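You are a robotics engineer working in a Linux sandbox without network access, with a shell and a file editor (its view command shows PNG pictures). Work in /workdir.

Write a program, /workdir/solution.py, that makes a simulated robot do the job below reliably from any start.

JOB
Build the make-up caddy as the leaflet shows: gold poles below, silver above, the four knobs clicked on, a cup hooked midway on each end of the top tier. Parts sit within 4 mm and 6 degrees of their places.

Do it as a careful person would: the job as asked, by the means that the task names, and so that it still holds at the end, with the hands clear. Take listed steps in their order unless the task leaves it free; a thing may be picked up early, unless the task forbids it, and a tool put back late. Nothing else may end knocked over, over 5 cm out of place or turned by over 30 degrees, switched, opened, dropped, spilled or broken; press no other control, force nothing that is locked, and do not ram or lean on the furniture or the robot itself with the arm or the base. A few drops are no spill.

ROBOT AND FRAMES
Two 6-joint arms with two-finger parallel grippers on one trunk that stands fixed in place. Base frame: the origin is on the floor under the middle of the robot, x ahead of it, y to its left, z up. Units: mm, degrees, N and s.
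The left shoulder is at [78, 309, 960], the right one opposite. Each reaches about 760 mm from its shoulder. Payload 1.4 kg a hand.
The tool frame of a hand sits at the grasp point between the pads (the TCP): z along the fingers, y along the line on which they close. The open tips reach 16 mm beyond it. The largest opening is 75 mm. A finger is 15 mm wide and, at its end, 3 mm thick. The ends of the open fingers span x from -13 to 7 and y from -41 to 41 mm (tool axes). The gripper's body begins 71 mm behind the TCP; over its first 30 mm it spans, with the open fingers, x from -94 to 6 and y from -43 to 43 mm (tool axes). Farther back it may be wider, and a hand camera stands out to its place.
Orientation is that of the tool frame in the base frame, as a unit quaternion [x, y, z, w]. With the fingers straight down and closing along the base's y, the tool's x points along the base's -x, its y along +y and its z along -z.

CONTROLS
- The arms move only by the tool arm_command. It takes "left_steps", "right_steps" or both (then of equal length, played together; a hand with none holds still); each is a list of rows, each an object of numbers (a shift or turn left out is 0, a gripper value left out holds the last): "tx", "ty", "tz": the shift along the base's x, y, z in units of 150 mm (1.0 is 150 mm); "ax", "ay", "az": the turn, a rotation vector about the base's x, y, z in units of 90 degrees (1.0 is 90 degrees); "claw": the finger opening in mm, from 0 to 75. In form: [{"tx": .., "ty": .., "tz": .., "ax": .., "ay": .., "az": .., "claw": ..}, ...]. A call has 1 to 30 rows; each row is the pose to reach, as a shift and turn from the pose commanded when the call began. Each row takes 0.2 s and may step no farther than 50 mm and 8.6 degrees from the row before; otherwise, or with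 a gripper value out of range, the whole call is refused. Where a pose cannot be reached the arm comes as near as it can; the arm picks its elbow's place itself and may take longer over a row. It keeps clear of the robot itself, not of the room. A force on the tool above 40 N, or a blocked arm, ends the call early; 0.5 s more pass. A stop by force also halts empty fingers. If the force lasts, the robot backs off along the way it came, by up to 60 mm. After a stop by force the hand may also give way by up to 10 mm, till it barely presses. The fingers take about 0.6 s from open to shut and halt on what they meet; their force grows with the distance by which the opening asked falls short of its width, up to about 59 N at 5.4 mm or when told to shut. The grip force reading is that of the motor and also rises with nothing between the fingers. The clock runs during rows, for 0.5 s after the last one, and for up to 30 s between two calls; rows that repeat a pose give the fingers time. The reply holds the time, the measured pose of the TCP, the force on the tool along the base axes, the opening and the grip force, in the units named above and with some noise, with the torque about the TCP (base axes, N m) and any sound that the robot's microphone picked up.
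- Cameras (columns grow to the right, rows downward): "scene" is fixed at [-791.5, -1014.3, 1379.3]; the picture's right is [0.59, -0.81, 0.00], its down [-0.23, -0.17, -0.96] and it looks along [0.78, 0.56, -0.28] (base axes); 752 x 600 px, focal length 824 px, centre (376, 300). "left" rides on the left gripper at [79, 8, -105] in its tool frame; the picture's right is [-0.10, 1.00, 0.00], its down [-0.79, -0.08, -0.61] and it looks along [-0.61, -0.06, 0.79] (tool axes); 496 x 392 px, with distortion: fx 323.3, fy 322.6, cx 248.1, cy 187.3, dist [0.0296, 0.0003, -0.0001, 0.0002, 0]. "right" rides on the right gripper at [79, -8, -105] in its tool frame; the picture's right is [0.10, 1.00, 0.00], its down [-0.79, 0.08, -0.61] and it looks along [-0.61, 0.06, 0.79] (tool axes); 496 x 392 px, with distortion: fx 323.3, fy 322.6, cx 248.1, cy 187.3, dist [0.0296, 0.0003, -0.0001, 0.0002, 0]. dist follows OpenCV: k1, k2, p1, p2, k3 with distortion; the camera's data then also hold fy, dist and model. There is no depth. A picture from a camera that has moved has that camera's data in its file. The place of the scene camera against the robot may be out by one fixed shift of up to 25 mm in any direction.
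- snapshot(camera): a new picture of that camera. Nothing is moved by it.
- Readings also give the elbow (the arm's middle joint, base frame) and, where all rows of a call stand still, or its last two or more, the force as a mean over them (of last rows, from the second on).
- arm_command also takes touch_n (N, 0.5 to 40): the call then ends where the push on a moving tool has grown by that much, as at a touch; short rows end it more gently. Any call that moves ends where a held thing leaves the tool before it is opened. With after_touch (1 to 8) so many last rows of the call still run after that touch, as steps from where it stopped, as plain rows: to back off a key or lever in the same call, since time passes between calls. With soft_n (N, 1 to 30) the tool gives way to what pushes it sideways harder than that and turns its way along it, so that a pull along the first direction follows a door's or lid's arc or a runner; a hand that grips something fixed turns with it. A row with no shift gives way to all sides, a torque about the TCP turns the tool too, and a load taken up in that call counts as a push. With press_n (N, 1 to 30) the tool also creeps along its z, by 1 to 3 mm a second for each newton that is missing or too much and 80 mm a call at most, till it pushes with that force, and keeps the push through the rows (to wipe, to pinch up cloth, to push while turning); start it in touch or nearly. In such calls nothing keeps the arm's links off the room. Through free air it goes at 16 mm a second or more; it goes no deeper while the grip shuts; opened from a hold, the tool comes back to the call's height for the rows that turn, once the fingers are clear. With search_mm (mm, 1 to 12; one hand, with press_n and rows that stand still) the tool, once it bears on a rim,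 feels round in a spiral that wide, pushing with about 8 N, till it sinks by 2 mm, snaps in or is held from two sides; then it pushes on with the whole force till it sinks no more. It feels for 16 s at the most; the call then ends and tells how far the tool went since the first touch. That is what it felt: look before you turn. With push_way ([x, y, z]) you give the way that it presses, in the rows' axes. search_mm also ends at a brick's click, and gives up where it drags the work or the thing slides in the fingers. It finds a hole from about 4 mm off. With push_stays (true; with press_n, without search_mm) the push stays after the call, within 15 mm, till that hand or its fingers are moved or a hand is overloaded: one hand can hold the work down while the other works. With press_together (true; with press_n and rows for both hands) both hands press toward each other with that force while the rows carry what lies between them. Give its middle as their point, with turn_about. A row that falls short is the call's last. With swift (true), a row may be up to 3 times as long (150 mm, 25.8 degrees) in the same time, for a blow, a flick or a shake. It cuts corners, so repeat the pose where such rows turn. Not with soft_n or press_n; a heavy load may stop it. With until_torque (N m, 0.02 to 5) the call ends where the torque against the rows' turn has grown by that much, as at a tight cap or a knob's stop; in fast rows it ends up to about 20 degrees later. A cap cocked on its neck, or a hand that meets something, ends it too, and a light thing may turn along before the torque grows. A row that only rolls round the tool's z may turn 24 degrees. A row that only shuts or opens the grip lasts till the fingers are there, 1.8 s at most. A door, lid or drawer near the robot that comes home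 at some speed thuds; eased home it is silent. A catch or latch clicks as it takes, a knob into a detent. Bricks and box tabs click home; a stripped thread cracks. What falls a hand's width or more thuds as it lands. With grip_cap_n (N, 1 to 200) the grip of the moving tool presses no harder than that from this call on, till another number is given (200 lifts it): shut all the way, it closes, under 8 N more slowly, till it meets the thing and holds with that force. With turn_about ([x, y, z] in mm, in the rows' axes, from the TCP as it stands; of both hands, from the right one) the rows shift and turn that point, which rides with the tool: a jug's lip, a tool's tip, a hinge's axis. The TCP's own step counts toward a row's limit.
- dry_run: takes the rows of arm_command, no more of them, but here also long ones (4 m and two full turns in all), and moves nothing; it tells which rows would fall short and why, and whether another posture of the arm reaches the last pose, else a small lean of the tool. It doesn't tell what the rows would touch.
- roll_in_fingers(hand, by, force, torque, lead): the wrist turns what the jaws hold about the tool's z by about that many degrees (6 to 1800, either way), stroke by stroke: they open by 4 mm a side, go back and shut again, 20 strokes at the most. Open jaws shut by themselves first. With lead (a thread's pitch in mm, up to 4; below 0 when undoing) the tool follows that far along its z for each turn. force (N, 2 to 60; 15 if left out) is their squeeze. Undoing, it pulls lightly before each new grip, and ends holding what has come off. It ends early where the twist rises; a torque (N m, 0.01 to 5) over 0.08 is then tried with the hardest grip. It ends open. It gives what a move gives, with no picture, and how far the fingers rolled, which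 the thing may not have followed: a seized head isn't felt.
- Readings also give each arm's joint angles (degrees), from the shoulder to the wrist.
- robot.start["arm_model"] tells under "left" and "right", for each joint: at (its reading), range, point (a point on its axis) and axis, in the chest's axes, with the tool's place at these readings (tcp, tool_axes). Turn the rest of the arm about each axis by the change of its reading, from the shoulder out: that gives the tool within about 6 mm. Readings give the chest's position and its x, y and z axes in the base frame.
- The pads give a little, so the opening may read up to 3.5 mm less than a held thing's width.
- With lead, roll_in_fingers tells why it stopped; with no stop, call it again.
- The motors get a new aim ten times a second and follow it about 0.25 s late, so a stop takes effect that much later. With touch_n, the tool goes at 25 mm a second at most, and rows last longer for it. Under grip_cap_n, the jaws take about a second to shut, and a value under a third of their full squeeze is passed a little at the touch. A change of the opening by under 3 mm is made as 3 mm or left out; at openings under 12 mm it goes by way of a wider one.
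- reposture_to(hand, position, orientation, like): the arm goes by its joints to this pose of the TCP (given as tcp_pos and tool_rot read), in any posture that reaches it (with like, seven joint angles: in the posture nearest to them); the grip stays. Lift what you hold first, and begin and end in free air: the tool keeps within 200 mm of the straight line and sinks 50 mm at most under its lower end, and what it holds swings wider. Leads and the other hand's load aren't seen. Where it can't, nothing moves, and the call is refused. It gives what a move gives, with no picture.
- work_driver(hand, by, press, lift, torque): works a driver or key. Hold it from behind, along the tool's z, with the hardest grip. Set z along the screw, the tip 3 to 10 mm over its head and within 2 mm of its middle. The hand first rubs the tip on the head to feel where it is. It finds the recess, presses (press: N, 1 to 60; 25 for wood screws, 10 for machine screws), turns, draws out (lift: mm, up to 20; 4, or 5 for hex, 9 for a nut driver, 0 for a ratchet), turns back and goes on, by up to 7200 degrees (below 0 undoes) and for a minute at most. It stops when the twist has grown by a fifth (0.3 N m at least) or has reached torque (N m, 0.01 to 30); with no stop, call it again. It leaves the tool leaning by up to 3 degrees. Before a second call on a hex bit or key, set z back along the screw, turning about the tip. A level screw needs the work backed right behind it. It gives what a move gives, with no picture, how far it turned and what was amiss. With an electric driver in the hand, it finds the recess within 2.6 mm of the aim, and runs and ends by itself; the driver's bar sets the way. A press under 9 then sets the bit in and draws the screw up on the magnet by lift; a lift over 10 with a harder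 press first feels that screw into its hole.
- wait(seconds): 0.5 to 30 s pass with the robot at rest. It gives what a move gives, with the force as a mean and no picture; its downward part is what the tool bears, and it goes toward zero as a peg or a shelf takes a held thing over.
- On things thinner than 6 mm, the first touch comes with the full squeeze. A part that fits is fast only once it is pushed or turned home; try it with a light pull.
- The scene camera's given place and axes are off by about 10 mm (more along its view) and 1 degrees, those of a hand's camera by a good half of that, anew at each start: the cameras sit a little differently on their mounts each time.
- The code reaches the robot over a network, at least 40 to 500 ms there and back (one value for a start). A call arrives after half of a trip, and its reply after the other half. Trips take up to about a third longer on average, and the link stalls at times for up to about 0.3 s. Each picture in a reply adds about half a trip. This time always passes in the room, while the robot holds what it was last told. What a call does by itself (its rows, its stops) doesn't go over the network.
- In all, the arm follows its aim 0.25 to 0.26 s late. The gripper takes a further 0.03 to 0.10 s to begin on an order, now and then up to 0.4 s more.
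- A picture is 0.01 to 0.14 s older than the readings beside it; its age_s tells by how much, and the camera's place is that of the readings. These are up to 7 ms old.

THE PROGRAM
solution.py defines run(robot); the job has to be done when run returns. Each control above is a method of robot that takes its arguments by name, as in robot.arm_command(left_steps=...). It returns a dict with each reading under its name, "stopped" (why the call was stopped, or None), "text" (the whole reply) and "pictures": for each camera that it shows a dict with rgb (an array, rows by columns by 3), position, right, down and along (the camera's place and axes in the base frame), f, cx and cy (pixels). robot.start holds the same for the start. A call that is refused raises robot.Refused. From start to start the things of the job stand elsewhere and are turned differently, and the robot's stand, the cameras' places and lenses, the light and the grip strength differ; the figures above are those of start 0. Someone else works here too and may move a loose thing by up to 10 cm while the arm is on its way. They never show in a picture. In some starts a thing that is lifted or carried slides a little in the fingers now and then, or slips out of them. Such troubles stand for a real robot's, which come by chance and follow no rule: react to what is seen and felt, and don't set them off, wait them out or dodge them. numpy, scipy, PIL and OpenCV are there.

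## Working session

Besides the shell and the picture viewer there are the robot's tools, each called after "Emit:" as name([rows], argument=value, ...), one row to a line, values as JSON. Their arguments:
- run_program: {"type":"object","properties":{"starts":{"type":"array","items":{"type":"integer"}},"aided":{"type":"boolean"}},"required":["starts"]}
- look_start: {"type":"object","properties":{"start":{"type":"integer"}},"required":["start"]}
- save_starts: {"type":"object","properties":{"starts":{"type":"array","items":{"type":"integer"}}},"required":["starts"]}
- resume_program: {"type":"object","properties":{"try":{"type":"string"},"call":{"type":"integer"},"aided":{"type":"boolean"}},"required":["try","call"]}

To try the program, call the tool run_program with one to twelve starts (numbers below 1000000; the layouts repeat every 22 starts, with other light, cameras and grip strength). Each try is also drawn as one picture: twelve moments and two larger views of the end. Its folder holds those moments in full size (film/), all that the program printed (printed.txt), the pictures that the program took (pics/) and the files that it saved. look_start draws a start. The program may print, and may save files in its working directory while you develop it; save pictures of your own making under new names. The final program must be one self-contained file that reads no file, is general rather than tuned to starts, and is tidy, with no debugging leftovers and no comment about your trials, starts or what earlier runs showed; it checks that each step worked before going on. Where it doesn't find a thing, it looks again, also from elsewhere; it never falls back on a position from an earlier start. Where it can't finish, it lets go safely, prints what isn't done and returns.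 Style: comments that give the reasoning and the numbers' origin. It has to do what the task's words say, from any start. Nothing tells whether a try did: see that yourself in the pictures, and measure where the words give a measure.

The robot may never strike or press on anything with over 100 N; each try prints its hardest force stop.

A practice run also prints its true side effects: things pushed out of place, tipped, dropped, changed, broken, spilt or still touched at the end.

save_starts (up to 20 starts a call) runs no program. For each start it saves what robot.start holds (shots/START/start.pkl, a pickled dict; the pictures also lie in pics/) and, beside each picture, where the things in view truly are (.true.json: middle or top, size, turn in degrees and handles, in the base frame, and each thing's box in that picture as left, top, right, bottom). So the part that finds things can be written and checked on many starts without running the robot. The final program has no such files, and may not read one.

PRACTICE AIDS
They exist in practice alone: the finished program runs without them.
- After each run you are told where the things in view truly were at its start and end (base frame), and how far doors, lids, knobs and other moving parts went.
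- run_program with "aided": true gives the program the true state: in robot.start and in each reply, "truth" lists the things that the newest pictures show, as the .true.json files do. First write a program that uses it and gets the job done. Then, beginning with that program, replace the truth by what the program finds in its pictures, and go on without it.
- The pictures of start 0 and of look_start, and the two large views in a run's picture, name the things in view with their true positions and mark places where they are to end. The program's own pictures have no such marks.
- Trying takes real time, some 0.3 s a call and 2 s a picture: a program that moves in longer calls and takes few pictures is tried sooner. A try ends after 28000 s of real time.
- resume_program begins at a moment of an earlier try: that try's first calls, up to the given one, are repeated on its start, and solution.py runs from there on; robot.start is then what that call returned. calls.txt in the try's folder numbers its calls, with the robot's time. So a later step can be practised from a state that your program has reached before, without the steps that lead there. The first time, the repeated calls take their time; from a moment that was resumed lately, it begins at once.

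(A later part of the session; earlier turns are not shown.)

```bash
cd /workdir; cat dev/src/70_planning.py
```

```text
# ------------------------------------------------------------------------------------- planning

RANDOM = np.random.default_rng(1)
FAR = 25.0                                                  # clearances beyond this are all alike
SWING = np.array([10, 10, 8, 4.5, 3.5, 2])                  # mm that a degree of each joint moves the hand
DECK_EDGE, DECK_TOP = 175.0, 857.0                          # the deck that the arms stand on
DECK = shift(DECK_EDGE - 100, 0, DECK_TOP - 32), (100, 425, 32)         # boxes: their middle and half sizes
TRUNK = shift(0, 0, 1300), (60, 60, 500)
# The leaflet's easel stands behind the mat's right half; this is a box around it in the mat's frame.
LEAFLET = shift(397, -327, 120) @ turn(Z, -77), (220, 106, 145)


def ball_centres(arm, q, width, load=None):
    """Centres and radii of an arm's balls at read joint angles; `load` adds points in the tool frame."""
    balls = arm_balls(arm.side, round(width))
    if load is not None:
        balls = np.r_[balls, np.c_[np.full(len(load), 6), load, np.zeros(len(load))]]
    frames = arm.frames(q)
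    centres = np.empty(q.shape[:-1] + (len(balls), 3))
    for link in set(balls[:, 0]):
        centres[..., balls[:, 0] == link, :] = apply(frames[int(link)], balls[balls[:, 0] == link, 1:4])
    return centres, balls[:, 4] + 3 * (balls[:, 4] > 14)    # the big balls are the rougher fit


def arm_cloud(arm, q, width, load=None):
    """Points round an arm. The robot holds the other one back up to 23 mm before the balls meet; 13 mm
    of that are added here, and every plan keeps at least 13 more."""
    centres, radii = ball_centres(arm, q, width, load)
    big = radii > 7
    return np.r_[centres[~big], (centres[big, None] + (radii[big, None, None] + 13) * BALL).reshape(-1, 3)]


def box_distance(points, T, half_sizes):
    beyond = abs(apply(inverse(T), points)) - half_sizes
    return norm(np.maximum(beyond, 0)) + np.minimum(beyond.max(-1), 0)


class Space:
    """What must not be touched: points on the things, the mat, the table and a few boxes."""

    def __init__(self, mat, clouds, floor=MAT_TOP - MAT_THICKNESS):
        self.mat, self.clouds, self.floor = mat, clouds, floor
        self.tree = cKDTree(np.concatenate([np.zeros((1, 3)), *clouds]), balanced_tree=False, compact_nodes=False)

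    def plus(self, *clouds):
        return Space(self.mat, [*self.clouds, *clouds], self.floor)

    def tree_distance(self, centres, radii):
        """From each ball to the nearest of the points."""
        radii, gaps = np.broadcast_to(radii, centres.shape[:-1]), np.zeros(centres.shape[:-1])
        for group in (radii < 14, radii >= 14):
            gaps[group] = self.tree.query(centres[group], distance_upper_bound=FAR + radii[group].max(initial=0))[0]
        return np.minimum(gaps - radii, FAR)

    def distance(self, centres, radii):
        """From each ball to the nearest thing."""
        boxes = DECK, TRUNK, (self.mat @ LEAFLET[0], LEAFLET[1])
        return np.minimum(self.tree_distance(centres, radii), np.min([box_distance(centres, *b) for b in boxes], 0) - radii)

    def height(self, centres, radii=0.0):
        """From each ball to the mat or the table."""
        above_mat = box_distance(centres, self.mat @ shift(z=-50), (MAT_X, MAT_Y, 50))
        return np.minimum(above_mat, centres[..., Z] - self.floor) - radii

    def gaps(self, arm, q, width, load=None):
        """An arm's clearance, and how far it stays above parts that may lie where they are not known to be."""
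        centres, radii = ball_centres(arm, q, width, load)
        return np.stack([np.minimum(self.distance(centres, radii), self.height(centres, radii)).min(-1),
                         (centres[..., Z] - radii).min(-1) - MAT_TOP - BASE_RIM + 5], -1)

    def clearance(self, arm, q, width, load=None):
        return self.gaps(arm, q, width, load)[..., 0]


def straight(a, b, spacing):
    return a + np.linspace(0, 1, int(norm((b - a) * SWING) / spacing) + 2)[:, None] * (b - a)


def find_path(arm, space, goal, load=None, room=15.0):
    """The joint angles at the corners of a short free way to the goal, or None. It is a random
    roadmap whose legs are checked only when the shortest way uses them."""
    ends = np.array([arm.q, goal])
    at_ends = space.gaps(arm, ends, arm.width, load)

    def free(q):
        # Near an end that is itself tight, the way only has to widen as it leaves.
        needed = (at_ends - 1 + 0.1 * norm((q[:, None] - ends) * SWING)[..., None]).min(1)
        return (space.gaps(arm, q, arm.width, load) >= np.minimum(needed, room)).all(-1)

    if free(straight(*ends, 12)).all():
        return ends
    for count in (150, 600):
        up, back = grid((40, 90, 150), (0, 60, 140))
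        tools = forward(arm.side, ends)[:, None]
        away = unit((tools[..., :3, 3] - shoulder(arm.side)) * [1, 1, 0]) * back[:, None]
        raised = backward(arm.side, shift(-away[..., X], -away[..., Y], up) @ tools).reshape(-1, 6)
        scatter = RANDOM.normal(size=(count, 6)) * [25, 25, 25, 25, 15, 20] * RANDOM.uniform(0.2, 1.3, (count, 1))
        nodes = np.r_[raised, ends[0] + RANDOM.uniform(0, 1, (count, 1)) * (ends[1] - ends[0]) + scatter]
        nodes = nodes[joint_margin(nodes) > 3]
        nodes = np.r_[ends, nodes[free(nodes)]]
        lengths, checked = norm((nodes[:, None] - nodes) * SWING) + 40, set()
        while len(checked) < count:
            previous = dijkstra(lengths, indices=1, return_predecessors=True)[1]
            if previous[0] < 0:
                break
            way = [0]
            while way[-1] != 1:
                way.append(previous[way[-1]])
            for leg in set(itertools.pairwise(way)) - checked:
                checked.add(leg)
                if not free(straight(*nodes[list(leg)], 12)).all():
                    lengths[leg] = lengths[leg[::-1]] = 0           # no leg
                    break
            else:
                return nodes[way]
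    return None


def viewpoints(arm, space, targets, distances, tilts, wanted=150, count=3000):
    """Random free postures whose camera faces one of the targets. While too few turn up, the ranges
    of distance and tilt widen. Gives joints and cameras."""
    def between(low, high):
        return RANDOM.uniform(low, high, count)

    mount, joints = arm.mount.T, np.zeros((0, 6))
    for wider in range(0, 32, 4):
        tools = pointing(between(-150, 150), between(tilts[0] - wider, tilts[1] + wider))
        cameras = tools @ mount @ turn(Z, between(-20, 20))
        cameras[:, :3, 3] = targets[RANDOM.integers(len(targets), size=count)]
        # The target shows just beyond the fingertips, where the picture is free all across.
        ray = unit(np.c_[between(-0.1, 0.1), between(-0.25, -0.1), np.ones(count)])
        ray *= between(distances[0], distances[1] + 4 * wider)[:, None]
        q = arm.joints_for(cameras @ shift(*-ray.T) @ inverse(mount))
        q = q[joint_margin(q) > 6][:600]
        joints = np.r_[joints, q[space.clearance(arm, q, 75) > 20]]
        if len(joints) >= wanted:
            break
    return joints, arm.frames(joints)[-1] @ mount


def line_of_sight(space, cameras, targets, short_of):
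    """For each camera and target, whether the way between is free until so many mm before the target."""
    toward = cameras[:, None, :3, 3] - targets
    points = targets[:, None] + unit(toward)[:, :, None] * np.arange(short_of, 260, 8.0)[:, None]
    beyond = np.arange(short_of, 260, 8.0) > norm(toward)[..., None]
    return ((space.tree.query(points, distance_upper_bound=6)[0] > 5) | beyond).all(-1)


# --------------------------------------------------------------------------------------- grasps

# T is the tool in the part's frame; `swing` is how the closing jaws turn the part before that holds.
Grasp = collections.namedtuple("Grasp", "T width opening cost swing", defaults=[np.eye(4)])
Move = collections.namedtuple("Move", "cost thing arm grasp start goal")
SLACK = 2.5         # mm or degrees of the planned margins that may be used up once a part is in the hand
HOVER = {BASE: 45, TIER: 45, GOLD: 70, SILVER: 60, KNOB: 45, CUP: 50}       # the fingers are then clear above it


def finger_drop(tilt):
    """How far the fingertips' lowest corner lies under the TCP."""
    return 16 * math.cos(math.radians(tilt)) + 7 * abs(math.sin(math.radians(tilt)))


@functools.cache
def grasps_of(kind, makeshift=False):
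    """The ways to hold a part. For round parts, `likenesses` supplies the turn about their axis.
    Makeshift grasps only serve to get a small part out of a tight or far place."""
    found = []
    if kind in (GOLD, SILVER):
        top = GOLD_SHOULDER if kind is GOLD else SILVER_SHOULDER
        holds = (14, 3, 5, 0), (28, 3, 10, 0.3), (28, 0, 12.5, 0.8)        # the last is for a pole that lies
        for (below, across, depth, cost), tilt in itertools.product(holds, range(-140, 141, 10)):
            found.append(Grasp(shift(z=top - below) @ pointing(0, tilt) @ shift(across, 0, -depth), 14, 34,
                               cost + abs(abs(tilt) - 40) / 100))
    if kind in (GOLD, SILVER) and makeshift:        # askew across a pole that lies
        lying = resting_poses(kind)[1]
        for along, way, askew, tilt in itertools.product((-25, 0, 20), (0, 180), range(-54, 55, 18), (0, 20, 35, 44, 50)):
            spot = inverse(lying) @ shift(along, 0, POLE_RADIUS)
            found.append(Grasp(spot @ pointing(way, tilt) @ shift(-2, 0, -12.5), 14, round(32 + 0.8 * abs(askew)),
                               2 + abs(askew) / 18, spot @ turn(Z, askew) @ inverse(spot)))
    if kind is KNOB:        # by the ball, near the tips, since the ball lies only 10 mm above the table
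        for tilt, (depth, opening, cost) in itertools.product(range(-150, 151, 6), ((10, 35, 0), (12.5, 29, 1))):
            found.append(Grasp(shift(z=BALL_HEIGHT) @ pointing(0, tilt) @ shift(1, 0, -depth), 21, opening, cost))
    if kind is KNOB and makeshift:      # askew by the ball, or from the ball to the stem's end
        lying = resting_poses(KNOB)[0]
        ball, end = apply(lying, [[0, 0, BALL_HEIGHT], [0, 0, 0]])
        for heading, tilt, roll in itertools.product(range(0, 360, 15), (-30, 0, 20, 35, 44, 50, 53, 56), (0, -18, 18)):
            tool = pointing(heading, tilt) @ turn(Z, roll) @ shift(1, 0, -12.5)
            reach = abs((end - ball) @ tool[:3, Y])
            middle, width = (ball, 21) if reach < 19 else (ball + 0.35 * (end - ball), 12 + reach)
            if roll == 0 or tilt > 45:
                found.append(Grasp(inverse(lying) @ shift(*middle) @ tool, round(width), 33 if reach < 19 else 48, 2 + abs(roll) / 18))
    if kind in (BASE, TIER):        # by a wall, as deep as the floor allows
        for heading, tilt in itertools.product((0, 90, 180, 270), (-30, -15, 0, 15, 30, 40, 50, 58)):
            out, length = (TRAY_Y, TRAY_X) if heading % 180 == 0 else (TRAY_X, TRAY_Y)
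            for side, along in itertools.product((1, -1), (0, -15, 15) + (-35, 35, -55) * (length == TRAY_X)):
                z = (BASE_RIM if kind is BASE else TIER_RIM) - 18 + finger_drop(tilt)
                found.append(Grasp(turn(Z, heading) @ shift(along, side * (out - WALL / 2), z) @ pointing(0, tilt),
                                   WALL, 22, abs(along) / 50 + out / 200))
    if kind is CUP:
        for way, tilt in itertools.product((0, 180), range(-120, 121, 10)):
            z, tool = CUP_RIM - 17 + finger_drop(tilt), turn(Z, way) @ pointing(0, tilt)
            found.append(Grasp(shift(-3, 0, 26) @ tool @ shift(z=-4), 2 * CUP_Y, 64, 0.3))                 # across it
            if abs(tilt) <= 60:
                found.append(Grasp(shift(1.4 - CUP_X, 0, z) @ turn(Z, 90) @ tool, WALL, 20, 0.2))     # by a wall
                found += [Grasp(shift(-3, s * (CUP_Y - 1.4), z) @ tool, WALL, 20, 0.6) for s in (1, -1)]
    if kind is CUP and makeshift:       # across it either way, over the hook's lip too, and a little askew
        for way, askew, tilt in itertools.product(range(0, 360, 90), (0, -8, 8), (45, 50, 54, 58, 61, 64)):
            x, z, width = (-3, 30, 2 * CUP_Y) if way % 180 == 0 else ((HOOK_X - CUP_X) / 2, 37, HOOK_X + CUP_X)
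            found.append(Grasp(shift(x, 0, z) @ pointing(way + askew, tilt) @ shift(z=-6), width + abs(askew) / 6, 66,
                               2 + abs(askew) / 4))
    own = cKDTree(kind.skin)

    def fits(grasp):
        balls = arm_balls(0, grasp.opening)
        balls = balls[balls[:, 0] == 6]
        return (own.query(apply(grasp.swing @ grasp.T, balls[:, 1:4]))[0] - balls[:, 4] - 8 * (balls[:, 4] > 14)).min() > 3

    return [grasp for grasp in found if fits(grasp)]


def likenesses(kind, T, leans=(0, -12, 12, -24, 24)):
    """The poses that look the same as T. A lying round part keeps only those with y about level."""
    if kind is CUP:
        return T[None]
    if kind in (BASE, TIER):
        return T @ turn(Z, [0, 180])
    if T[Z, Z] > 0.85:
        return T @ turn(Z, np.arange(0, 360, 15))
    return T @ turn(Z, math.degrees(math.atan2(T[Z, Y], T[Z, X])) + np.add(*grid((0, 180), leans)))


def grasp_costs(arm, space, kind, grasps, poses, wanted=True, slack=0):
    """For each pose and grasp, how awkward it is to come straight down to it; infinite if impossible."""
    tools = poses[:, None] @ np.array([g.T for g in grasps])
    q = arm.joints_for(shift(z=np.array([0, 0.4, 1]) * HOVER[kind])[:, None, None] @ tools)
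    margin = joint_margin(q).min(0) + slack
    # Fingers that point back to their own side put the wrist where the other hand has to watch from.
    costs = 4 * np.exp(-abs(margin) / 6) + 2.5 * np.maximum(arm.side * tools[..., Y, Z], 0)
    # Nearly level fingers press badly, since the wrist is the softest joint.
    tilt = np.degrees(np.arccos(np.clip(-tools[..., Z, Z], -1, 1)))
    costs += np.maximum(tilt - 60, 0) / 8
    costs[(margin < 3) | (tilt > 72 + 4 * slack) | ~np.array(wanted)] = np.inf
    for opening, level in itertools.product({g.opening for g in grasps}, q):
        chosen = np.isfinite(costs) & [g.opening == opening for g in grasps]
        if chosen.any():
            balls = ball_centres(arm, level[chosen], opening)
            gap, height = space.distance(*balls).min(-1) + slack, space.height(*balls).min(-1) + slack + 1
            costs[chosen] += np.where((gap > 1) & (height > 0), 2 * np.exp(-abs(gap) / 4) + np.exp(-abs(height) / 1.5), np.inf)
    return costs


def best_of(arm, space, kind, grasps, T, slack=0):
    """For each grasp, its least cost among T's likenesses, and that likeness."""
    poses = likenesses(kind, T)
    costs = grasp_costs(arm, space, kind, grasps, poses, slack=slack)
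    return costs.min(0), poses[costs.argmin(0)]


def present_grasp(thing):
    return Grasp(inverse(thing.guess.T), thing.parent.width, thing.parent.opening, 0)


def ways_to_hold(arms, thing, space, whim=0, makeshift=False):
    """For each arm that can: the grasps, their costs, the likenesses they take, and the slack allowed
    later on. A part in the hand has just its grasp. `whim` adds chance to the costs."""
    if thing.parent in arms:
        return [(thing.parent, [present_grasp(thing)], np.zeros(1), [thing.T], SLACK)]
    grasps, ways = grasps_of(thing.kind, makeshift), []
    for arm in arms:
        costs, starts = best_of(arm, space, thing.kind, [g._replace(T=g.swing @ g.T) for g in grasps], thing.T)
        ways.append((arm, grasps, costs + [g.cost for g in grasps] + RANDOM.uniform(0, whim, len(grasps)), starts, 0))
    return ways


def direct_move(ways, thing, goal, space):
    """The best way to bring a thing to the goal without changing the grasp."""
    moves = []
    for arm, grasps, picks, starts, slack in ways:
        puts, goals = best_of(arm, space, thing.kind, grasps, goal, slack)
        # A hand that reaches across the middle leaves the other one no room to watch.
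        puts += np.maximum(-arm.side * (goals @ np.array([g.T for g in grasps]))[:, Y, 3], 0) / 100
        k = (picks + puts).argmin()
        moves.append(Move(picks[k] + puts[k], thing, arm, grasps[k], starts[k], goals[k]))
    return min(moves, key=lambda move: move.cost)


def detour(arms, ways, thing, goal, spots, space, later_space):
    """The best move to one of the resting spots, from which a second move reaches the goal."""
    kind = thing.kind
    poses = np.array([likenesses(kind, spot, [0]) for spot in spots])

    def at_spots(arm, room, grasps, other_end, slack=0):
        wanted = other_end <= min(np.sort(other_end)[:25].max(), 1e3)
        return (grasp_costs(arm, room, kind, grasps, poses.reshape(-1, 4, 4), wanted, slack) + other_end).reshape(len(spots), -1)

    # Where no second move is in sight, a spot nearer to the goal is still a gain.
    seconds, moves = 30 + norm(spots[:, :3, 3] - goal[:3, 3]) / 20, []
    for arm in arms:
        puts = best_of(arm, later_space, kind, grasps_of(kind), goal)[0] + [g.cost for g in grasps_of(kind)]
        seconds = np.minimum(seconds, at_spots(arm, later_space, grasps_of(kind), puts).min(1))
    for arm, grasps, picks, starts, slack in ways:
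        costs = at_spots(arm, space, grasps, picks, slack) + seconds[:, None]
        spot, likeness, k = np.unravel_index(costs.argmin(), (*poses.shape[:2], len(grasps)))
        moves.append(Move(costs.min(), thing, arm, grasps[k], starts[k], poses[spot, likeness]))
    return min(moves, key=lambda move: move.cost)


def last_resort(thing, spots, space):
    """For a part that sits askew in the fingers: the move that brings it lowest over one of the spots,
    however it is then turned."""
    arm, kind, grasp = thing.parent, thing.kind, present_grasp(thing)
    spots = np.repeat(spots[:, :3, 3], 8, axis=0)
    tools = pointing(RANDOM.uniform(-90, 90, len(spots)), RANDOM.uniform(-30, 60, len(spots)))
    points = np.r_[apply(thing.guess.T, kind.shape.points), box((-13, 7), (-20, 20), (0, 16))]      # and the fingertips
    x, y, z = apply(tools @ thing.guess.T, kind.shape.middle).T
    lift = 1 - apply(tools, points)[..., Z].min(1)
    goals = shift(spots[:, X] - x, spots[:, Y] - y, space.mat[Z, 3] + lift) @ tools @ thing.guess.T
    costs = 60 + z + lift + grasp_costs(arm, space, kind, [grasp], goals, slack=SLACK)[:, 0]
    return Move(costs.min(), thing, arm, grasp, thing.T, goals[costs.argmin()])
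```

```bash
cd /workdir; cat dev/src/80_bench.py
```

```text
# ------------------------------------------------------------------------- moving and looking

TABLE_AREA = (-230, 300), (-490, 490)       # where loose parts can lie within reach, in the mat's frame
GONE, DOUBTFUL = 0.22, 0.6                  # a part in its believed place gives a merit of 0.4 to 1
# The soft arm pushes with about 1 N for each mm that it is sent too far, so it sinks by short steps
# and stops at a force that friction alone (up to 4 N) does not give.
SINK, BUMP = 12.0, 7.5
PATIENCE = 42                               # so many plain failures are borne in all


class Trouble(Exception):
    """A step did not work out; the message says how. A grave one uses up more of the patience."""

    def __init__(self, message, weight=1):
        super().__init__(message)
        self.weight = weight


def rows_for(arm, poses, claw=None, origin=None):
    """The argument of arm_command or dry_run that leads from the origin through the poses."""
    steps = [step_between(arm.reading if origin is None else origin, T) / [150, 150, 150, 90, 90, 90] for T in poses]
    grip = {} if claw is None else {"claw": float(claw)}
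    return {arm.name + "_steps": [dict(zip(("tx", "ty", "tz", "ax", "ay", "az"), s.tolist()), **grip) for s in steps]}


def note(*words):
    print(*words)


class Bench:
    """The robot and all that is known about the table: it moves the arms and looks."""

    def __init__(self, robot):
        self.robot, self.belief, self.heard = robot, Belief(), ""
        self.arms = [Arm(self.belief, name) for name in SIDES]
        self.read(robot.start)
        self.homes = {arm: backward(arm.side, shift(270, 430 * arm.side, 1010) @ pointing(20 * arm.side, 0))
                      for arm in self.arms}
        self.mat = self.new(MAT, None, shift(500, 0, MAT_TOP))
        upright = spread((0.5, 0.5, 0.2), (0.4, 0.4, 0))
        self.parts = [self.new(kind, self.mat, shift(ROW_X, side * y), upright)
                      for kind, side in ((GOLD, 1), (SILVER, -1)) for y in ROW_YS]
        fittings = [self.new(HOLDER, self.mat, shift(ROW_X, y)) for y in ROW_YS]
        fittings += [self.new(PEG, self.mat, shift(ROW_X, y)) for y in PEG_YS]
        self.known = [self.mat, *fittings, *self.parts]
        self.base = self.new(BASE, self.mat, np.eye(4))
        self.parts += [self.base] + [self.new(kind, self.mat, np.eye(4)) for kind in [TIER] * 2 + [CUP] * 2 + [KNOB] * 4]
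        self.floor = MAT_TOP + GOLD_TIP + 15        # until the table has been seen, the arms stay above all parts
        self.seen = []                              # the sightings of the last look
        self.suspect = None                         # a place at which things were not as believed

    def new(self, kind, parent, T, covariance=np.zeros((6, 6))):
        return Thing(self.belief, kind, parent, T, covariance)

    def other(self, arm):
        return self.arms[arm is self.arms[0]]

    def held_by(self, arm):
        return next((thing for thing in self.known if thing.parent is arm), None)

    def free_arms(self):
        return [arm for arm in self.arms if not self.held_by(arm)]

    def missing(self):
        return [part for part in self.parts if part not in self.known]

    def lose(self, thing):
        self.suspect = thing.middle
        thing.put(self.mat, thing.T, 0, 0)
        self.known.remove(thing)

    def space(self, without=None, around=None):
        """The things that stand, and the arm `around` as it is now."""
        clouds = [apply(thing.T, thing.kind.skin) for thing in self.known[1:]
                  if thing is not without and thing.parent not in self.arms]
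        if around:
            clouds.append(arm_cloud(around, around.q, around.width, self.load(around)))
        return Space(self.mat.T, clouds, self.floor)

    def load(self, arm):
        """Some 400 points on what the arm holds, in the tool frame."""
        thing = self.held_by(arm)
        return thing and apply(thing.guess.T, thing.kind.skin[::len(thing.kind.skin) // 400 + 1])

    # ------------------------------------------------------------------------------------ moving

    def read(self, reply):
        self.heard += str(reply.get("heard", ""))
        for arm in self.arms:
            turned = Rotation.from_quat(reply[arm.name + "_tool_rot"]).as_matrix()
            arm.read(pose(turned, arm.bias + reply[arm.name + "_tcp_pos"]))
            arm.width, arm.force = max(reply[arm.name + "_gripper_width"], 0), np.array(reply[arm.name + "_ft_force"])

    def command(self, arm, poses, claw=None, origin=None, **options):
        """Plays rows through these read poses. They count from the reading, so the lead that the
        command has over the soft arm is kept."""
        reply = self.robot.arm_command(**rows_for(arm, poses, claw, origin), **options)
        self.read(reply)
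        thing = self.held_by(arm)
        if thing and arm.width < 0.8:       # the thinnest wall still keeps the jaws 1.9 mm apart
            self.lose(thing)
            raise Trouble(f"the {thing.kind.name} slipped out of the {arm.name} hand")
        if reply["stopped"]:
            self.suspect = arm.T[:3, 3]
            raise Trouble(f"the {arm.name} arm was stopped: {reply['stopped']}", PATIENCE / 3)
        if "would meet" in reply["text"]:
            raise Trouble(f"the {arm.name} arm was held back from the robot itself")

    def grip(self, arm, opening, force=200):
        self.command(arm, [arm.reading] * 3, opening, grip_cap_n=force)

    def make_room(self, arm, postures, width):
        """Sends the other arm home if it is in the way of these postures."""
        other = self.other(arm)
        space = Space(self.mat.T, [arm_cloud(other, other.q, other.width, self.load(other))])
        if space.tree_distance(*ball_centres(arm, np.array(postures), width, self.load(arm))).min() < 13:
            self.find_way(other, self.homes[other])

    def travel(self, arm, goal, claw=None, polite=True):
        """Takes the arm to these joint angles on a free way, and gives whether it got there. If asked
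        politely, the other arm makes room."""
        other = self.other(arm)
        if claw is not None and claw < arm.width - 3:
            self.grip(arm, claw)
        if polite:
            self.make_room(arm, [goal], max(arm.width, claw or 0))
        there = self.find_way(arm, goal) or (
            polite and self.find_way(other, self.homes[other]) and self.find_way(arm, goal))
        if there and claw is not None and claw > arm.width + 3:
            self.grip(arm, claw)
        return there

    def find_way(self, arm, goal):
        """Plans a way and plays it in rows of at most 40 mm and 7 degrees, shorter ones toward its ends
        and corners. Gives whether the arm got there."""
        path, poses = find_path(arm, self.space(around=self.other(arm)), goal, self.load(arm)), [arm.reading]
        if path is None:
            return False
        for a, b in itertools.pairwise(path):
            q = straight(a, b, 10)
            steps = np.array([step_between(A, B) for A, B in itertools.pairwise(forward(arm.side, q))])
            effort = np.r_[0, np.cumsum(np.maximum(norm(steps[:, :3]) / 40, norm(steps[:, 3:]) / 7))]
            count = math.ceil(effort[-1] + 1.2)
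            speeds = np.minimum(np.minimum(np.arange(count), np.arange(count)[::-1]) + 0.4, 1)
            shares = np.interp(np.cumsum(speeds) / speeds.sum() * effort[-1], effort, np.linspace(0, 1, len(q)))
            poses += list(forward(arm.side, a + shares[:, None] * (b - a)))
        for k in range(0, len(poses) - 1, 30):
            # An arm that is held back would leave the planned way, so the robot is asked first.
            leg = poses[k + 1:k + 31]
            if "would meet" in self.robot.dry_run(**rows_for(arm, leg, origin=poses[k]))["text"]:
                note("  dry run says no")
                return False
            self.command(arm, leg, origin=poses[k])
            if norm(step_between(arm.reading, leg[-1]) * [1, 1, 1, 3, 3, 3]) > 30:
                note("  fell short", step_between(arm.reading, leg[-1]))
                return False
        return True

    def shift_by(self, arm, step, speed):
        """Moves the command straight by a step, so many mm a row."""
        count = min(30, math.ceil(max(norm(step[:3]) / speed, norm(step[3:]) / 4, 1)))
        self.command(arm, [stepped(arm.reading, step * (k + 1) / count) for k in range(count)])

    def servo(self, arm, T, tolerance, tries=2):
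        """Brings the real tool straight to T, and gives whether it met nothing. The soft arm misses, so it
        is sent on by what is left; far out it sticks and then jumps, so later steps are cut down."""
        sinks = max(0, math.ceil((arm.T[Z, 3] - T[Z, 3]) / SINK) - 1)
        for share in (1,) * sinks + (1, 1, 0.7, 0.5, 0.5)[:tries]:
            left, step = step_between(arm.T, T), share * step_between(arm.reading, arm.reading_for(T))
            if max(norm(left[:3]), norm(left[3:])) > tolerance and (norm(arm.force) < BUMP or step[Z] > 3):
                step[Z] = max(step[Z], -SINK)
                self.shift_by(arm, step, 12 if step[Z] > 3 else 6)
        return norm(arm.force) < BUMP

    # ----------------------------------------------------------------------------------- looking

    def picture(self, arm):
        reply = self.robot.snapshot(camera=arm.name)
        picture, self.heard = reply["pictures"][arm.name], self.heard + str(reply.get("heard", ""))
        camera = pose(np.transpose([picture["right"], picture["down"], picture["along"]]), picture["position"])
        tool = camera @ inverse(camera_mount(arm.side))
        arm.bias += 0.3 * np.clip(step_between(arm.reading, tool)[:3], -1.5, 1.5)
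        arm.read(tool)
        return picture

    def view(self, arm, own_slop=False):
        """A new view. One that is to outlast the arm's next move needs a slop of its own."""
        picture = self.picture(arm)
        slop = Guess(self.belief, np.eye(4), SLOP) if own_slop else arm.slop
        blocks = arm.blocks() + self.other(arm).blocks() + [apply(DECK[0], box(*np.outer(DECK[1], (-1, 1))))]
        return View(picture, arm.balance, arm.links() + [slop, arm.mount], blocks)

    def fit(self, views, *options):
        return fit(self.belief, views, self.known, [thing for thing in self.known if thing.kind is not PEG], *options)

    def merit(self, views, thing):
        """From 0 to 1, how well the last look bears out a thing's pose. If little of it shows, it tends to a half."""
        share, count = agreement(self.seen, thing)
        colour = colour_agreement(views, thing, [other for other in self.known if other is not thing])
        note("      merit", thing.kind.name, share, count, colour)
        return (share * min(1, colour / 0.5) * count + 5) / (count + 10)

    def riders(self, mover):
        return [thing for thing in self.known if thing.rides_on(mover)]

    def shake(self, mover, mm):
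        """Allows that a thing has slid between the pads, or been nudged on what carries it, by about so much."""
        if mover.parent in self.arms:
            mover.loosen((mm, 0.3 * mm, mm), (0.4 * mm, 1.3 * mm, 0.4 * mm), mover.parent.T)
        else:
            loose = 0.05 if len(self.riders(mover)) > 1 else 0.4        # the caddy stands on its four feet
            mover.loosen((mm, mm, loose * mm), np.array([loose, loose, min(80 / mover.kind.shape.radius, 3)]) * mm)

    def slips(self, mover):
        """Motions by which a thing may have gone astray, and their sizes: in the plane of the pads or of the
        table, and farther along its own axes. The first is no motion."""
        held, radius = mover.parent in self.arms, mover.kind.shape.radius
        plane = mover.parent.T @ shift(z=8) @ turn(X, 90) if held else shift(*mover.middle)
        x, y = grid(*[np.linspace(-1, 1, 41) * (14 if held else 22)] * 2)
        u, v, angle = RANDOM.normal(size=(3, 600)) * [[6], [6], [min(600 / radius, 30)]] * RANDOM.uniform(size=(3, 600))
        motions = [shift()[None], plane @ np.r_[shift(x, y), shift(u, v) @ turn(Z, angle)] @ inverse(plane)]
        for axis in mover.T[:3, :3].T:      # only a part in a joint can also sit too high
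            if abs(axis @ plane[:3, Z]) < 0.3 or mover.parent in self.parts:
                motions.append(shift(*np.outer(axis, np.arange(-1, 1, 0.01) * max(radius, 25))))
        motions, corners = np.concatenate(motions), apply(mover.T, mover.kind.skin[::len(mover.kind.skin) // 8])
        return motions, norm(apply(motions, corners) - corners).mean(1)

    def reconsider(self, mover, views, prior):
        """The fit follows the nearest edges, which are the wrong ones after a slip or a nudge. So the
        edges vote on many motions, and the winner is fitted too. It stays if it explains clearly more."""
        riders, (motions, sizes) = self.riders(mover), self.slips(mover)
        share, count = agreement(self.seen, *riders)
        # A long jump needs more proof, and so does a held part that only its own hand's camera sees.
        margins = (3 + 0.03 * count) * (1 + np.minimum(sizes, 12) / 6) * (1 + (mover.parent in self.arms and len(views) == 1))
        votes = sum(s.votes(motions) for s in self.seen if s.thing in riders) - margins
        if not count or (share > DOUBTFUL and votes.max() < votes[0] + margins[0]):
            return
        best, fitted = votes.argmax(), self.belief.saved()
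        mover.guess.T, self.belief.P = inverse(mover.parent.T) @ motions[best] @ mover.T, prior[1].copy()
        self.shake(mover, max(sizes[best], 2 if share > DOUBTFUL else 3))
        widened, seen = self.belief.P.copy(), self.fit(views, 12, prior[0])
        (new_share, new_count), rest = agreement(seen, *riders), set(self.known) - set(riders)
        (rest_share, rest_count), new_rest_share = agreement(self.seen, *rest), agreement(seen, *rest)[0]
        gain = (new_share - share) * min(count, new_count) + min(0, (new_rest_share - rest_share) * rest_count + 3)
        note("    refit" if gain > margins[best] else "    kept", mover.kind.name, share, count, new_share, new_count, sizes[best], gain)
        if gain > margins[best]:
            self.seen, prior[1][:] = seen, widened
        else:
            self.belief.restore(fitted)

    def settle(self, views, things):
        """Fits all known things to the views, and makes sure of those given. Gives their merits."""
        prior = self.belief.saved()
        self.seen = self.fit(views)
        for mover in dict.fromkeys(thing.root() for thing in things):
            self.reconsider(mover, views, prior)
        return {thing: self.merit(views, thing) for thing in things}

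    def look(self, arms, *things, least=GONE):
        """Takes a picture with each of the arms and makes sure of the things."""
        merits = self.settle([self.view(arm) for arm in arms], things)
        note("    look", [(thing.kind.name, merit) for thing, merit in merits.items()])
        for thing, merit in merits.items():
            if merit < least:
                self.suspect = thing.middle
                raise Trouble(f"the {thing.kind.name} is not where it was")

    def calibrate(self, arm):
        """The camera sits up to 17 mm from its given place. Its own fingers, dark against the wall, show where.
        Edges behind them mislead, so the fit starts from several places, and if need be the hand turns away."""
        results = []
        for y, heading, tilt in ((430, 20, 38), (500, 50, 38), (460, 35, 10)):
            self.travel(arm, backward(arm.side, shift(880 - y, y * arm.side, 1000) @ pointing(heading * arm.side, tilt)))
            pictures = {}
            for opening in (20, 75):
                self.grip(arm, opening)
                pictures[arm.width] = picture = self.picture(arm)
            if not results:
                arm.balance = white_balance([picture])
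            results += [fit_fingers(arm, pictures, offset) for offset in np.r_[np.zeros((1, 3)), 7 * np.eye(3), -7 * np.eye(3)]]
            share, mount, covariance = max(results, key=lambda result: result[0])
            note("fingers", arm.name, [r[0] for r in results], step_between(camera_mount(arm.side), mount))
            if share > 0.78:        # a right fit gives 0.8 to 1, a wrong one less
                break
        arm.mount.reset(mount, covariance)
        arm.lens = View(picture, arm.balance, [arm.mount], [c for link, c in arm_blocks(arm.side, 75) if link == 6])

    def tour(self, spots, count, distances, earlier=()):
        """Takes so many views that between them show the spots as often and as variously as may be."""
        def shown(arm, cameras):
            seen = apply(inverse(cameras), spots)
            visible = arm.lens.shows(arm.lens.pixels(seen), seen[..., Z])
            toward = cameras[:, None, :3, 3] - spots
            visible &= toward[..., Z] * (spots[:, X] - DECK_EDGE) > -toward[..., X] * (DECK_TOP - spots[:, Z])
            return visible * np.minimum(1, 350 / norm(toward)) ** 2 * (unit(toward)[..., Z] > 0.35), unit(toward)

        space, options, chosen = self.space(), [], []
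        for arm in self.free_arms():
            q, cameras = viewpoints(arm, space, spots, distances, (-25, 35), 300)
            worth, toward = shown(arm, cameras)
            if len(spots) < 40:
                worth = worth * line_of_sight(space, cameras, spots, 45)
            options += [[arm, *option] for option in zip(q, worth, toward)]
        taken = [tuple(a[0] for a in shown(self.arms[0], view.T[None])) for view in earlier]
        for _ in range(min(count, len(options))):
            for worth, toward in taken:
                for option in options:      # a spot that has been seen is worth less, most so from the same side
                    option[2] = option[2] * (1 - worth * (0.3 + 0.6 * np.maximum((option[3] * toward).sum(1), 0) ** 8))
            arm, q, *last = options.pop(max(range(len(options)), key=lambda k: options[k][2].sum()))
            chosen.append((arm, q))
            taken = [last]
        views = []
        while chosen:
            arm, q = chosen.pop(min(range(len(chosen)), key=lambda k: norm((chosen[k][1] - chosen[k][0].q) * SWING)
                                    + 1e4 * (chosen[k][0] is not chosen[0][0])))
            if self.travel(arm, q, 75):
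                views.append(self.view(arm, own_slop=True))
        return views

    def ground(self, spacing, around=None, radius=0):
        """Points a little above the mat's level: all over the table, or just around a place."""
        points = apply(self.mat.T, np.stack(grid(*(np.arange(*ends, spacing) for ends in TABLE_AREA), [10]), -1))
        return points if around is None else points[norm(points[:, :2] - around[:2]) < radius]

    def survey(self):
        """Finds the mat, the arms' errors and the loose parts."""
        for arm in self.arms:
            self.calibrate(arm)
        count, views = len(self.belief.guesses), []
        for arm, (x, y, heading) in itertools.product(self.arms, ((300, 330, -5), (280, 150, -25))):
            self.travel(arm, backward(arm.side, shift(x, y * arm.side, 1020) @ pointing(heading * arm.side, 0)))
            views.append(self.view(arm, own_slop=True))
        if rough_mat(views) is None:
            views += self.tour(self.ground(35), 8, (280, 450), views)
        if (rough := rough_mat(views)) is None:
            raise Trouble("the mat is not to be seen", PATIENCE / 2)
        self.mat.guess.reset(rough, spread((25, 25, 1), (0.05, 0.05, 3)))
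        views += self.tour(self.ground(35), 12, (280, 450), views)
        prior = self.belief.P.copy()
        fit(self.belief, views, self.known, [self.mat], 60)
        self.belief.P = prior       # the same pictures are used again, with the poles to sharpen the fit
        seen = self.fit(views, 12)
        note("mat", untwist(self.mat.T), agreement(seen, self.mat), [arm.offsets for arm in self.arms])
        self.floor = MAT_TOP + HOOK_TOP + 10        # the poles are known now, and the rest is lower than this
        self.find_missing(views, self.ground(20))
        self.belief.forget_from(count)
        self.floor = self.mat.T[Z, 3] - MAT_THICKNESS

    def find(self, kind, views, area, floor, tries, known):
        """Yields the poses of parts of one kind that rest on a floor. Doubtful places get a closer look."""
        (low, high), loose = (area.min(0), area.max(0)), spread(4, (5, 5, 4 if kind in (BASE, TIER) else 20))
        least = 0.3 if kind.colour else 0.5         # edges alone match by chance more easily than with a colour
        for poses in itertools.islice(rough_poses(views, kind, (low[X], high[X]), (low[Y], high[Y]), floor, known), tries):
            merit, T = best_match(views, kind, poses, known, loose)
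            note("find", kind.name, merit, T[:3, 3])
            if least / 2 < merit < 0.6:
                middle, near = apply(poses[0], kind.shape.middle), 170 + 1.2 * kind.shape.radius
                closer = self.tour(middle + kind.shape.radius * BALL[:12] * [1, 1, 0], 3, (near, near + 70))
                views += closer
                self.fit(closer, 8)
                merit, T = max((merit, T), best_match(views, kind, poses + [T], known, loose), key=lambda r: r[0])
                note("  closer", merit, T[:3, 3])
            if merit > least:
                yield T

    def found(self, thing, T, views):
        thing.put(self.mat, T, 3, 4)
        self.known.append(thing)
        fit(self.belief, views, self.known, [thing], 6)

    def find_missing(self, views, area):
        """Seeks the missing parts on the table, and then in the trays."""
        for kind in (BASE, TIER, CUP, KNOB, GOLD, SILVER):
            floors = [(area, self.mat.T[Z, 3] - 2)]
            floors += [(apply(tray.T, tray.kind.shape.points), tray.T[Z, 3] + (17.5 if tray.kind is BASE else 2))
                       for tray in self.known if tray.kind in (BASE, TIER) and kind not in (BASE, TIER)]
            for points, floor in floors:
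                missing = [part for part in self.missing() if part.kind is kind]
                for thing, T in zip(missing, self.find(kind, views, points, floor, len(missing) + 4, self.known)):
                    self.found(thing, T, views)
```

```bash
cd /workdir; sed -n 1,270p dev/src/90_job.py
```

```text
# -------------------------------------------------------------------------------------- the job

# A place in the caddy: the leaflet's step, the part's kind, which place carries it, its pose on that
# carrier, and how far it slides from first touch to home.
Place = collections.namedtuple("Place", "name step kind carrier T depth")
TRIES = 8               # for each place
TIDY_BEFORE = "base", "gold pole 1", "silver pole 1", "upper tier"      # each time, some part has made way
# How far out a cup keeps at these heights: its bottom passes well outside the tier's rim, its 6 mm slot
# comes down over the middle of the 2 mm wall, and only then does it go up against the wall.
CUP_WAY = (5, 9, 19, 25), (0, 2, 2, 9)


def caddy_places():
    """In the leaflet's order. The base will stand with its +y side away from the robot; the corners
    on that side come first, as the near poles would be in the way of the hand."""
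    def corners(step, kind, carrier, z, depth):
        return [Place(f"{kind.name} {k + 1}", step, kind, carrier, shift(*xy, z), depth) for k, xy in enumerate(CORNERS)]

    gold_pin, silver_pin = GOLD_TIP - GOLD_SHOULDER, SILVER_TIP - SILVER_SHOULDER
    cup = shift(-TRAY_X - CUP_X, 0, TIER_RIM - CUP_RIM)     # against the wall, where it hangs upright
    places = [Place("base", 1, BASE, None, np.eye(4), 0),
              *corners(2, GOLD, "base", SOCKET_FLOOR, SOCKET_TOP - SOCKET_FLOOR),
              Place("lower tier", 3, TIER, "base", shift(z=SOCKET_FLOOR + GOLD_SHOULDER), gold_pin),
              *corners(4, SILVER, "lower tier", BOSS_TOP, gold_pin - BOSS_TOP),
              Place("upper tier", 5, TIER, "lower tier", shift(z=BOSS_TOP + SILVER_SHOULDER), silver_pin),
              *corners(6, KNOB, "upper tier", BOSS_TOP, silver_pin - BOSS_TOP),
              *(Place(f"cup {k + 1}", 6, CUP, "upper tier", turn(Z, 180 * k) @ cup, CUP_RIM - LIP_END) for k in (0, 1))]
    return {place.name: place for place in places}


PLACES = caddy_places()


def pose_in_caddy(place):
    return place.T if place.carrier is None else pose_in_caddy(PLACES[place.carrier]) @ place.T


def nearest_likeness(kind, T, wanted):
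    """The likeness of T that is turned most nearly like `wanted`."""
    if kind in (GOLD, SILVER, KNOB):
        M = inverse(T) @ wanted
        return T @ turn(Z, math.degrees(math.atan2(M[Y, X] - M[X, Y], M[X, X] + M[Y, Y])))
    return max(likenesses(kind, T), key=lambda L: np.trace(L[:3, :3].T @ wanted[:3, :3]))


def miss(thing, goal):
    """The step from the goal to where the thing is."""
    return step_between(goal, nearest_likeness(thing.kind, thing.T, goal))


class Builder(Bench):
    def __init__(self, robot):
        super().__init__(robot)
        self.filled = {}                        # place name -> the part in it
        self.failures = collections.Counter()   # by place name
        self.patience, self.site = PATIENCE, None
        self.setbacks = 0                       # how often the present step has failed before
        self.picked_at = {}                     # part -> the pose from which it was last taken

    @property
    def whim(self):
        """How much chance goes into the choices, lest a failure repeat itself."""
        return 0.02 + 0.4 * self.setbacks

    def loose(self, *kinds):
        return [part for part in self.parts if part in self.known and part not in self.filled.values()
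                and (part.kind in kinds or not kinds)]

    def goal(self, place):
        return self.site if place.carrier is None else self.filled[place.carrier].T @ place.T

    def caddy_cloud(self):
        """Points on the finished caddy."""
        site = self.base.T if self.filled else self.site
        return np.concatenate([apply(site @ pose_in_caddy(place), place.kind.skin) for place in PLACES.values()])[::2]

    def sits(self, thing, place):
        """The task allows 4 mm and 6 degrees."""
        off = miss(thing, self.goal(place))
        return norm(thing.middle - apply(self.goal(place), thing.kind.shape.middle)) < 3.5 and norm(off[3:]) < 5.5

    # ---------------------------------------------------------------------------------- handling

    def approach(self, arm, tool, height, opening):
        """Takes the hand to a height above a pose of the tool; from there it will go straight down and up."""
        self.make_room(arm, [arm.joints_for(tool)], opening)
        if not self.travel(arm, arm.joints_for(shift(z=height) @ tool), None if self.held_by(arm) else opening):
            raise Trouble(f"there is no free way for the {arm.name} arm")
        arm.opening, arm.way_up = opening, tool[Z, 3] + height

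    def rise(self, arm):
        self.servo(arm, shift(z=arm.way_up - arm.T[Z, 3]) @ arm.T, 4)
        arm.way_up = None

    def pick(self, move):
        arm, thing, grasp = move.arm, move.thing, move.grasp
        if thing.parent is arm:
            return

        def start():
            return nearest_likeness(thing.kind, thing.T, move.start) @ grasp.swing

        self.approach(arm, start() @ grasp.T, HOVER[thing.kind], grasp.opening)
        thing.loosen((1.5, 1.5, 0.2), (0.3, 0.3, 1.5))
        for height, tolerance in ((22, 2), (0, 0.9)):
            self.look([arm], thing, least=max(GONE, 0.5 - 0.1 * self.setbacks))
            note("  pick", thing.kind.name, miss(thing, move.start))
            if norm(miss(thing, move.start)[:3]) > 8:
                raise Trouble(f"the {thing.kind.name} has moved")
            self.servo(arm, shift(z=height) @ start() @ grasp.T, tolerance, 2 if height else 5)
        note("  at", step_between(arm.T, start() @ grasp.T), arm.force)
        self.suspect = thing.middle
        if norm(step_between(arm.T, start() @ grasp.T)[:3]) > 5:
            raise Trouble(f"the hand does not get down to the {thing.kind.name}")
        self.grip(arm, 0, 20 if grasp.width > 40 else 200)         # gently across the thin cup
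        note("  width", arm.width, grasp.width)
        if not max(0.8, grasp.width - 4) < arm.width < grasp.width + 3:
            raise Trouble(f"the grip missed the {thing.kind.name}")
        self.suspect, self.picked_at[thing] = None, thing.T
        held = inverse(arm.T) @ start()
        held[Y, 3] -= (held @ grasp.T)[Y, 3]                        # the jaws have centred it
        thing.put(arm, arm.T @ held, (1.5, 0.5, 1.5), (1.5, 3, 1.5), arm.T @ shift(z=8))
        self.rise(arm)
        self.look([arm], thing)
        note("  held", untwist(thing.guess.T @ grasp.T), arm.width)

    def check_hold(self, move):
        """A part that has slid or swivelled in the fingers may need another plan."""
        thing = move.thing
        if grasp_costs(move.arm, self.space(without=thing), thing.kind, [present_grasp(thing)], move.goal[None], slack=SLACK) == np.inf:
            raise Trouble(f"the {thing.kind.name} has shifted in the fingers")

    def release(self, arm, parent, T, *doubt):
        self.held_by(arm).put(parent, T, *doubt)
        self.grip(arm, arm.opening)
        self.rise(arm)

    def steer(self, arm, T, ahead):
        """Moves the command by the step from the real tool to T, and on by another step."""
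        step = ahead + step_between(arm.reading, arm.reading_for(T))
        arm.sent = stepped(arm.sent, step)
        self.shift_by(arm, step, 3)
        note("  push", step_between(T, arm.T), arm.T[Z, 3], arm.force, arm.reading[Z, 3] - arm.sent[Z, 3], self.heard)

    def lower(self, arm, tool, height, lowest):
        """Goes down a line in steps till the held part bears. Gives the force that it then bears with.
        Friction alone accounts for about 3 N in the force reading and 4 mm of lag."""
        arm.sent, idle = arm.reading, arm.force[Z]
        while arm.force[Z] - idle < 4.5 and arm.reading[Z, 3] - arm.sent[Z, 3] < 8 and height() > lowest:
            self.steer(arm, tool(height()), np.array([0, 0, -5, 0, 0, 0]))
        return arm.force[Z] - idle

    def ease(self, arm, T):
        """Takes the load off by sending the command back the way it came, to where the tool is at T."""
        back = step_between(arm.sent, arm.reading_for(T))
        count = math.ceil(max(norm(back[:3]) / 8, norm(back[3:]) / 3))
        self.command(arm, [stepped(arm.sent, back * (k + 1) / count) for k in range(count)], origin=arm.sent)

    def set_down(self, move):
        arm, thing = move.arm, move.thing

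        def tool(height):
            return shift(z=height) @ move.goal @ inverse(thing.guess.T)

        self.check_hold(move)
        self.approach(arm, tool(0), HOVER[thing.kind], move.grasp.opening)
        self.shake(thing, 1.5)
        seen = self.settle([self.view(arm)], [thing])[thing] > GONE
        self.check_hold(move)
        if seen:
            self.servo(arm, tool(8), 1.5)
            self.shake(thing, 0.5)
            self.settle([self.view(arm)], [thing])
        self.lower(arm, tool, lambda: miss(thing, move.goal)[Z], 0.5)
        note("  down", miss(thing, move.goal), arm.force)
        self.release(arm, self.mat, move.goal, (3, 3, 0.3), (0.5, 0.5, 8))
        self.look([arm], thing)
        note("  rests", miss(thing, move.goal))

    def watch(self, move, place, stay):
        """Sends the free hand to where it sees the joint from the side, clear of the worker's way down.
        `stay` is what it is worth to spare it the journey."""
        worker, watcher, tool = move.arm, self.other(move.arm), move.goal @ inverse(move.thing.guess.T)
        # A press sends the command some 45 mm beyond the tool, and the robot keeps the arms apart there, too.
        way = worker.joints_for(shift(z=[0, HOVER[place.kind], -45 if place.kind is KNOB else -15]) @ tool)
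        big = place.kind is TIER
        target = apply(move.goal, [[0, 0, 15 if big else place.depth + (25 if place.kind is CUP else 4)]])
        space = self.space().plus(*(arm_cloud(worker, q, move.grasp.opening, self.load(worker)) for q in way))
        q, cameras = viewpoints(watcher, space, target, (230, 330) if big else (150, 320), (-5, 50))
        q, cameras = np.r_[q, [watcher.q]], np.r_[cameras, [watcher.T @ watcher.mount.T]]
        seen = apply(inverse(cameras), target)[:, 0]
        toward, own = cameras[:, :3, 3] - target, (tool @ worker.mount.T)[:3, 3] - target[0]
        crossing = abs(cross(unit(toward * [1, 1, 0]), unit(own * [1, 1, 0]))[:, Z])
        free = line_of_sight(self.space().plus(arm_cloud(worker, way[0], worker.width)), cameras, target, 16)[:, 0]
        shown = watcher.lens.shows(watcher.lens.pixels(seen), seen[:, Z]) & (abs(unit(seen)[:, X]) < 0.3)
        crowded = self.space(around=worker).clearance(watcher, q, 75) < 15      # the worker would have to make room
        merit = (crossing - norm(toward) / 300 - abs(unit(toward)[:, Z] - 0.5) - norm((q - watcher.q) * SWING) / 4000
                 + 2 * free + 3 * shown - 0.4 * crowded + RANDOM.uniform(0, self.whim / 3, len(q)))
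        merit[-1] += stay - 9 * (space.clearance(watcher, watcher.q, watcher.width) < 15)
        note("  watch", merit.max() - 5, len(q), toward[merit.argmax()], crowded[merit.argmax()])
        for k in np.argsort(-merit)[:3]:
            if k == len(q) - 1 or self.travel(watcher, q[k], 75, polite=worker.way_up is None):
                break

    def look_at_joint(self, move, place):
        """One camera cannot tell depth, so the watcher goes elsewhere if it makes out too little."""
        watcher = self.other(move.arm)
        for again in range(3):
            if again:
                self.watch(move, place, -2)
            self.look(self.arms, move.thing, self.filled[place.carrier])
            theirs = [s for s in self.seen if s.view.chain[-1] is watcher.mount]
            on_part, on_caddy = (math.prod(agreement(theirs, *things)) for things in ([move.thing], self.riders(self.base)))
            note("    watched", on_part, on_caddy)
            if (on_part > 6 and on_caddy > 15) or self.setbacks >= TRIES / 2:
                return
        raise Trouble(f"the {watcher.name} hand finds no view of the {place.kind.name}")

    def push_home(self, arm, place, tool, height):
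        """Lowers the held part till it bears, and presses a knob on till it snaps. Gives whether that
        worked. Under load the soft wrist would drag the light caddy sideways, so each step also steers
        back onto the line, and in the end the command goes back the way it came."""
        self.heard = ""
        newtons = self.lower(arm, tool, height, -6)
        home, bearing = -6 < height() < max(3.5, place.depth / 3), height() + FLEX * newtons
        if home and place.kind is KNOB:
            for newtons in [5] + [3] * 10:              # it takes about 14 N; the task names 30 at the most
                if not self.snapped() and arm.force[Z] < 30 and height() > -30 * FLEX - 4:
                    self.steer(arm, tool(height()), arm.lead_for(newtons))
            home, bearing = self.snapped(), bearing - 1.5
        self.ease(arm, tool(bearing))
        note("  eased", miss(self.held_by(arm), self.goal(place)), arm.force, home, self.heard)
        return home

    def snapped(self):
        return max(self.heard.rfind("snap"), self.heard.rfind("click")) > self.heard.rfind("pop")

    def line_up(self, move, place, tool, goal):
        """Steers the held part to 3 mm short of its first touch. Gives whether it met nothing on the way."""
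        for gap in (12, 3, 3, 3):
            if not self.servo(move.arm, tool(place.depth + gap), 0.8 if gap < 5 else 2):
                return False
            self.shake(move.thing, 0.4)
            believed = miss(move.thing, goal())
            self.look_at_joint(move, place)
            note("  gap", gap, miss(move.thing, goal()), miss(move.thing, goal()) - believed)
            if gap < 5 and norm(miss(move.thing, goal()) - believed) < 1:
                break
        return self.servo(move.arm, tool(place.depth + 3), 0.8, 4)

    def insert(self, move, place):
        arm, thing, carrier = move.arm, move.thing, self.filled[place.carrier]
        both, aside, hover = [arm, self.other(arm)], np.zeros(2), max(HOVER[thing.kind], place.depth + 18)

        def goal():
            return nearest_likeness(place.kind, self.goal(place), move.goal)

        def height():
            return miss(thing, goal())[Z]

        def tool(z):
            out = np.interp(z, *CUP_WAY) if place.kind is CUP else 0
            return shift(*aside * (z > place.depth - 4), z) @ goal() @ shift(-out) @ inverse(thing.guess.T)

        self.check_hold(move)
        self.watch(move, place, 0.1)
        self.shake(self.base, 1)
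        self.look(both[1:], carrier)
        self.approach(arm, shift(z=-hover) @ tool(hover), hover, move.grasp.opening)
        for attempt in range(4):
```

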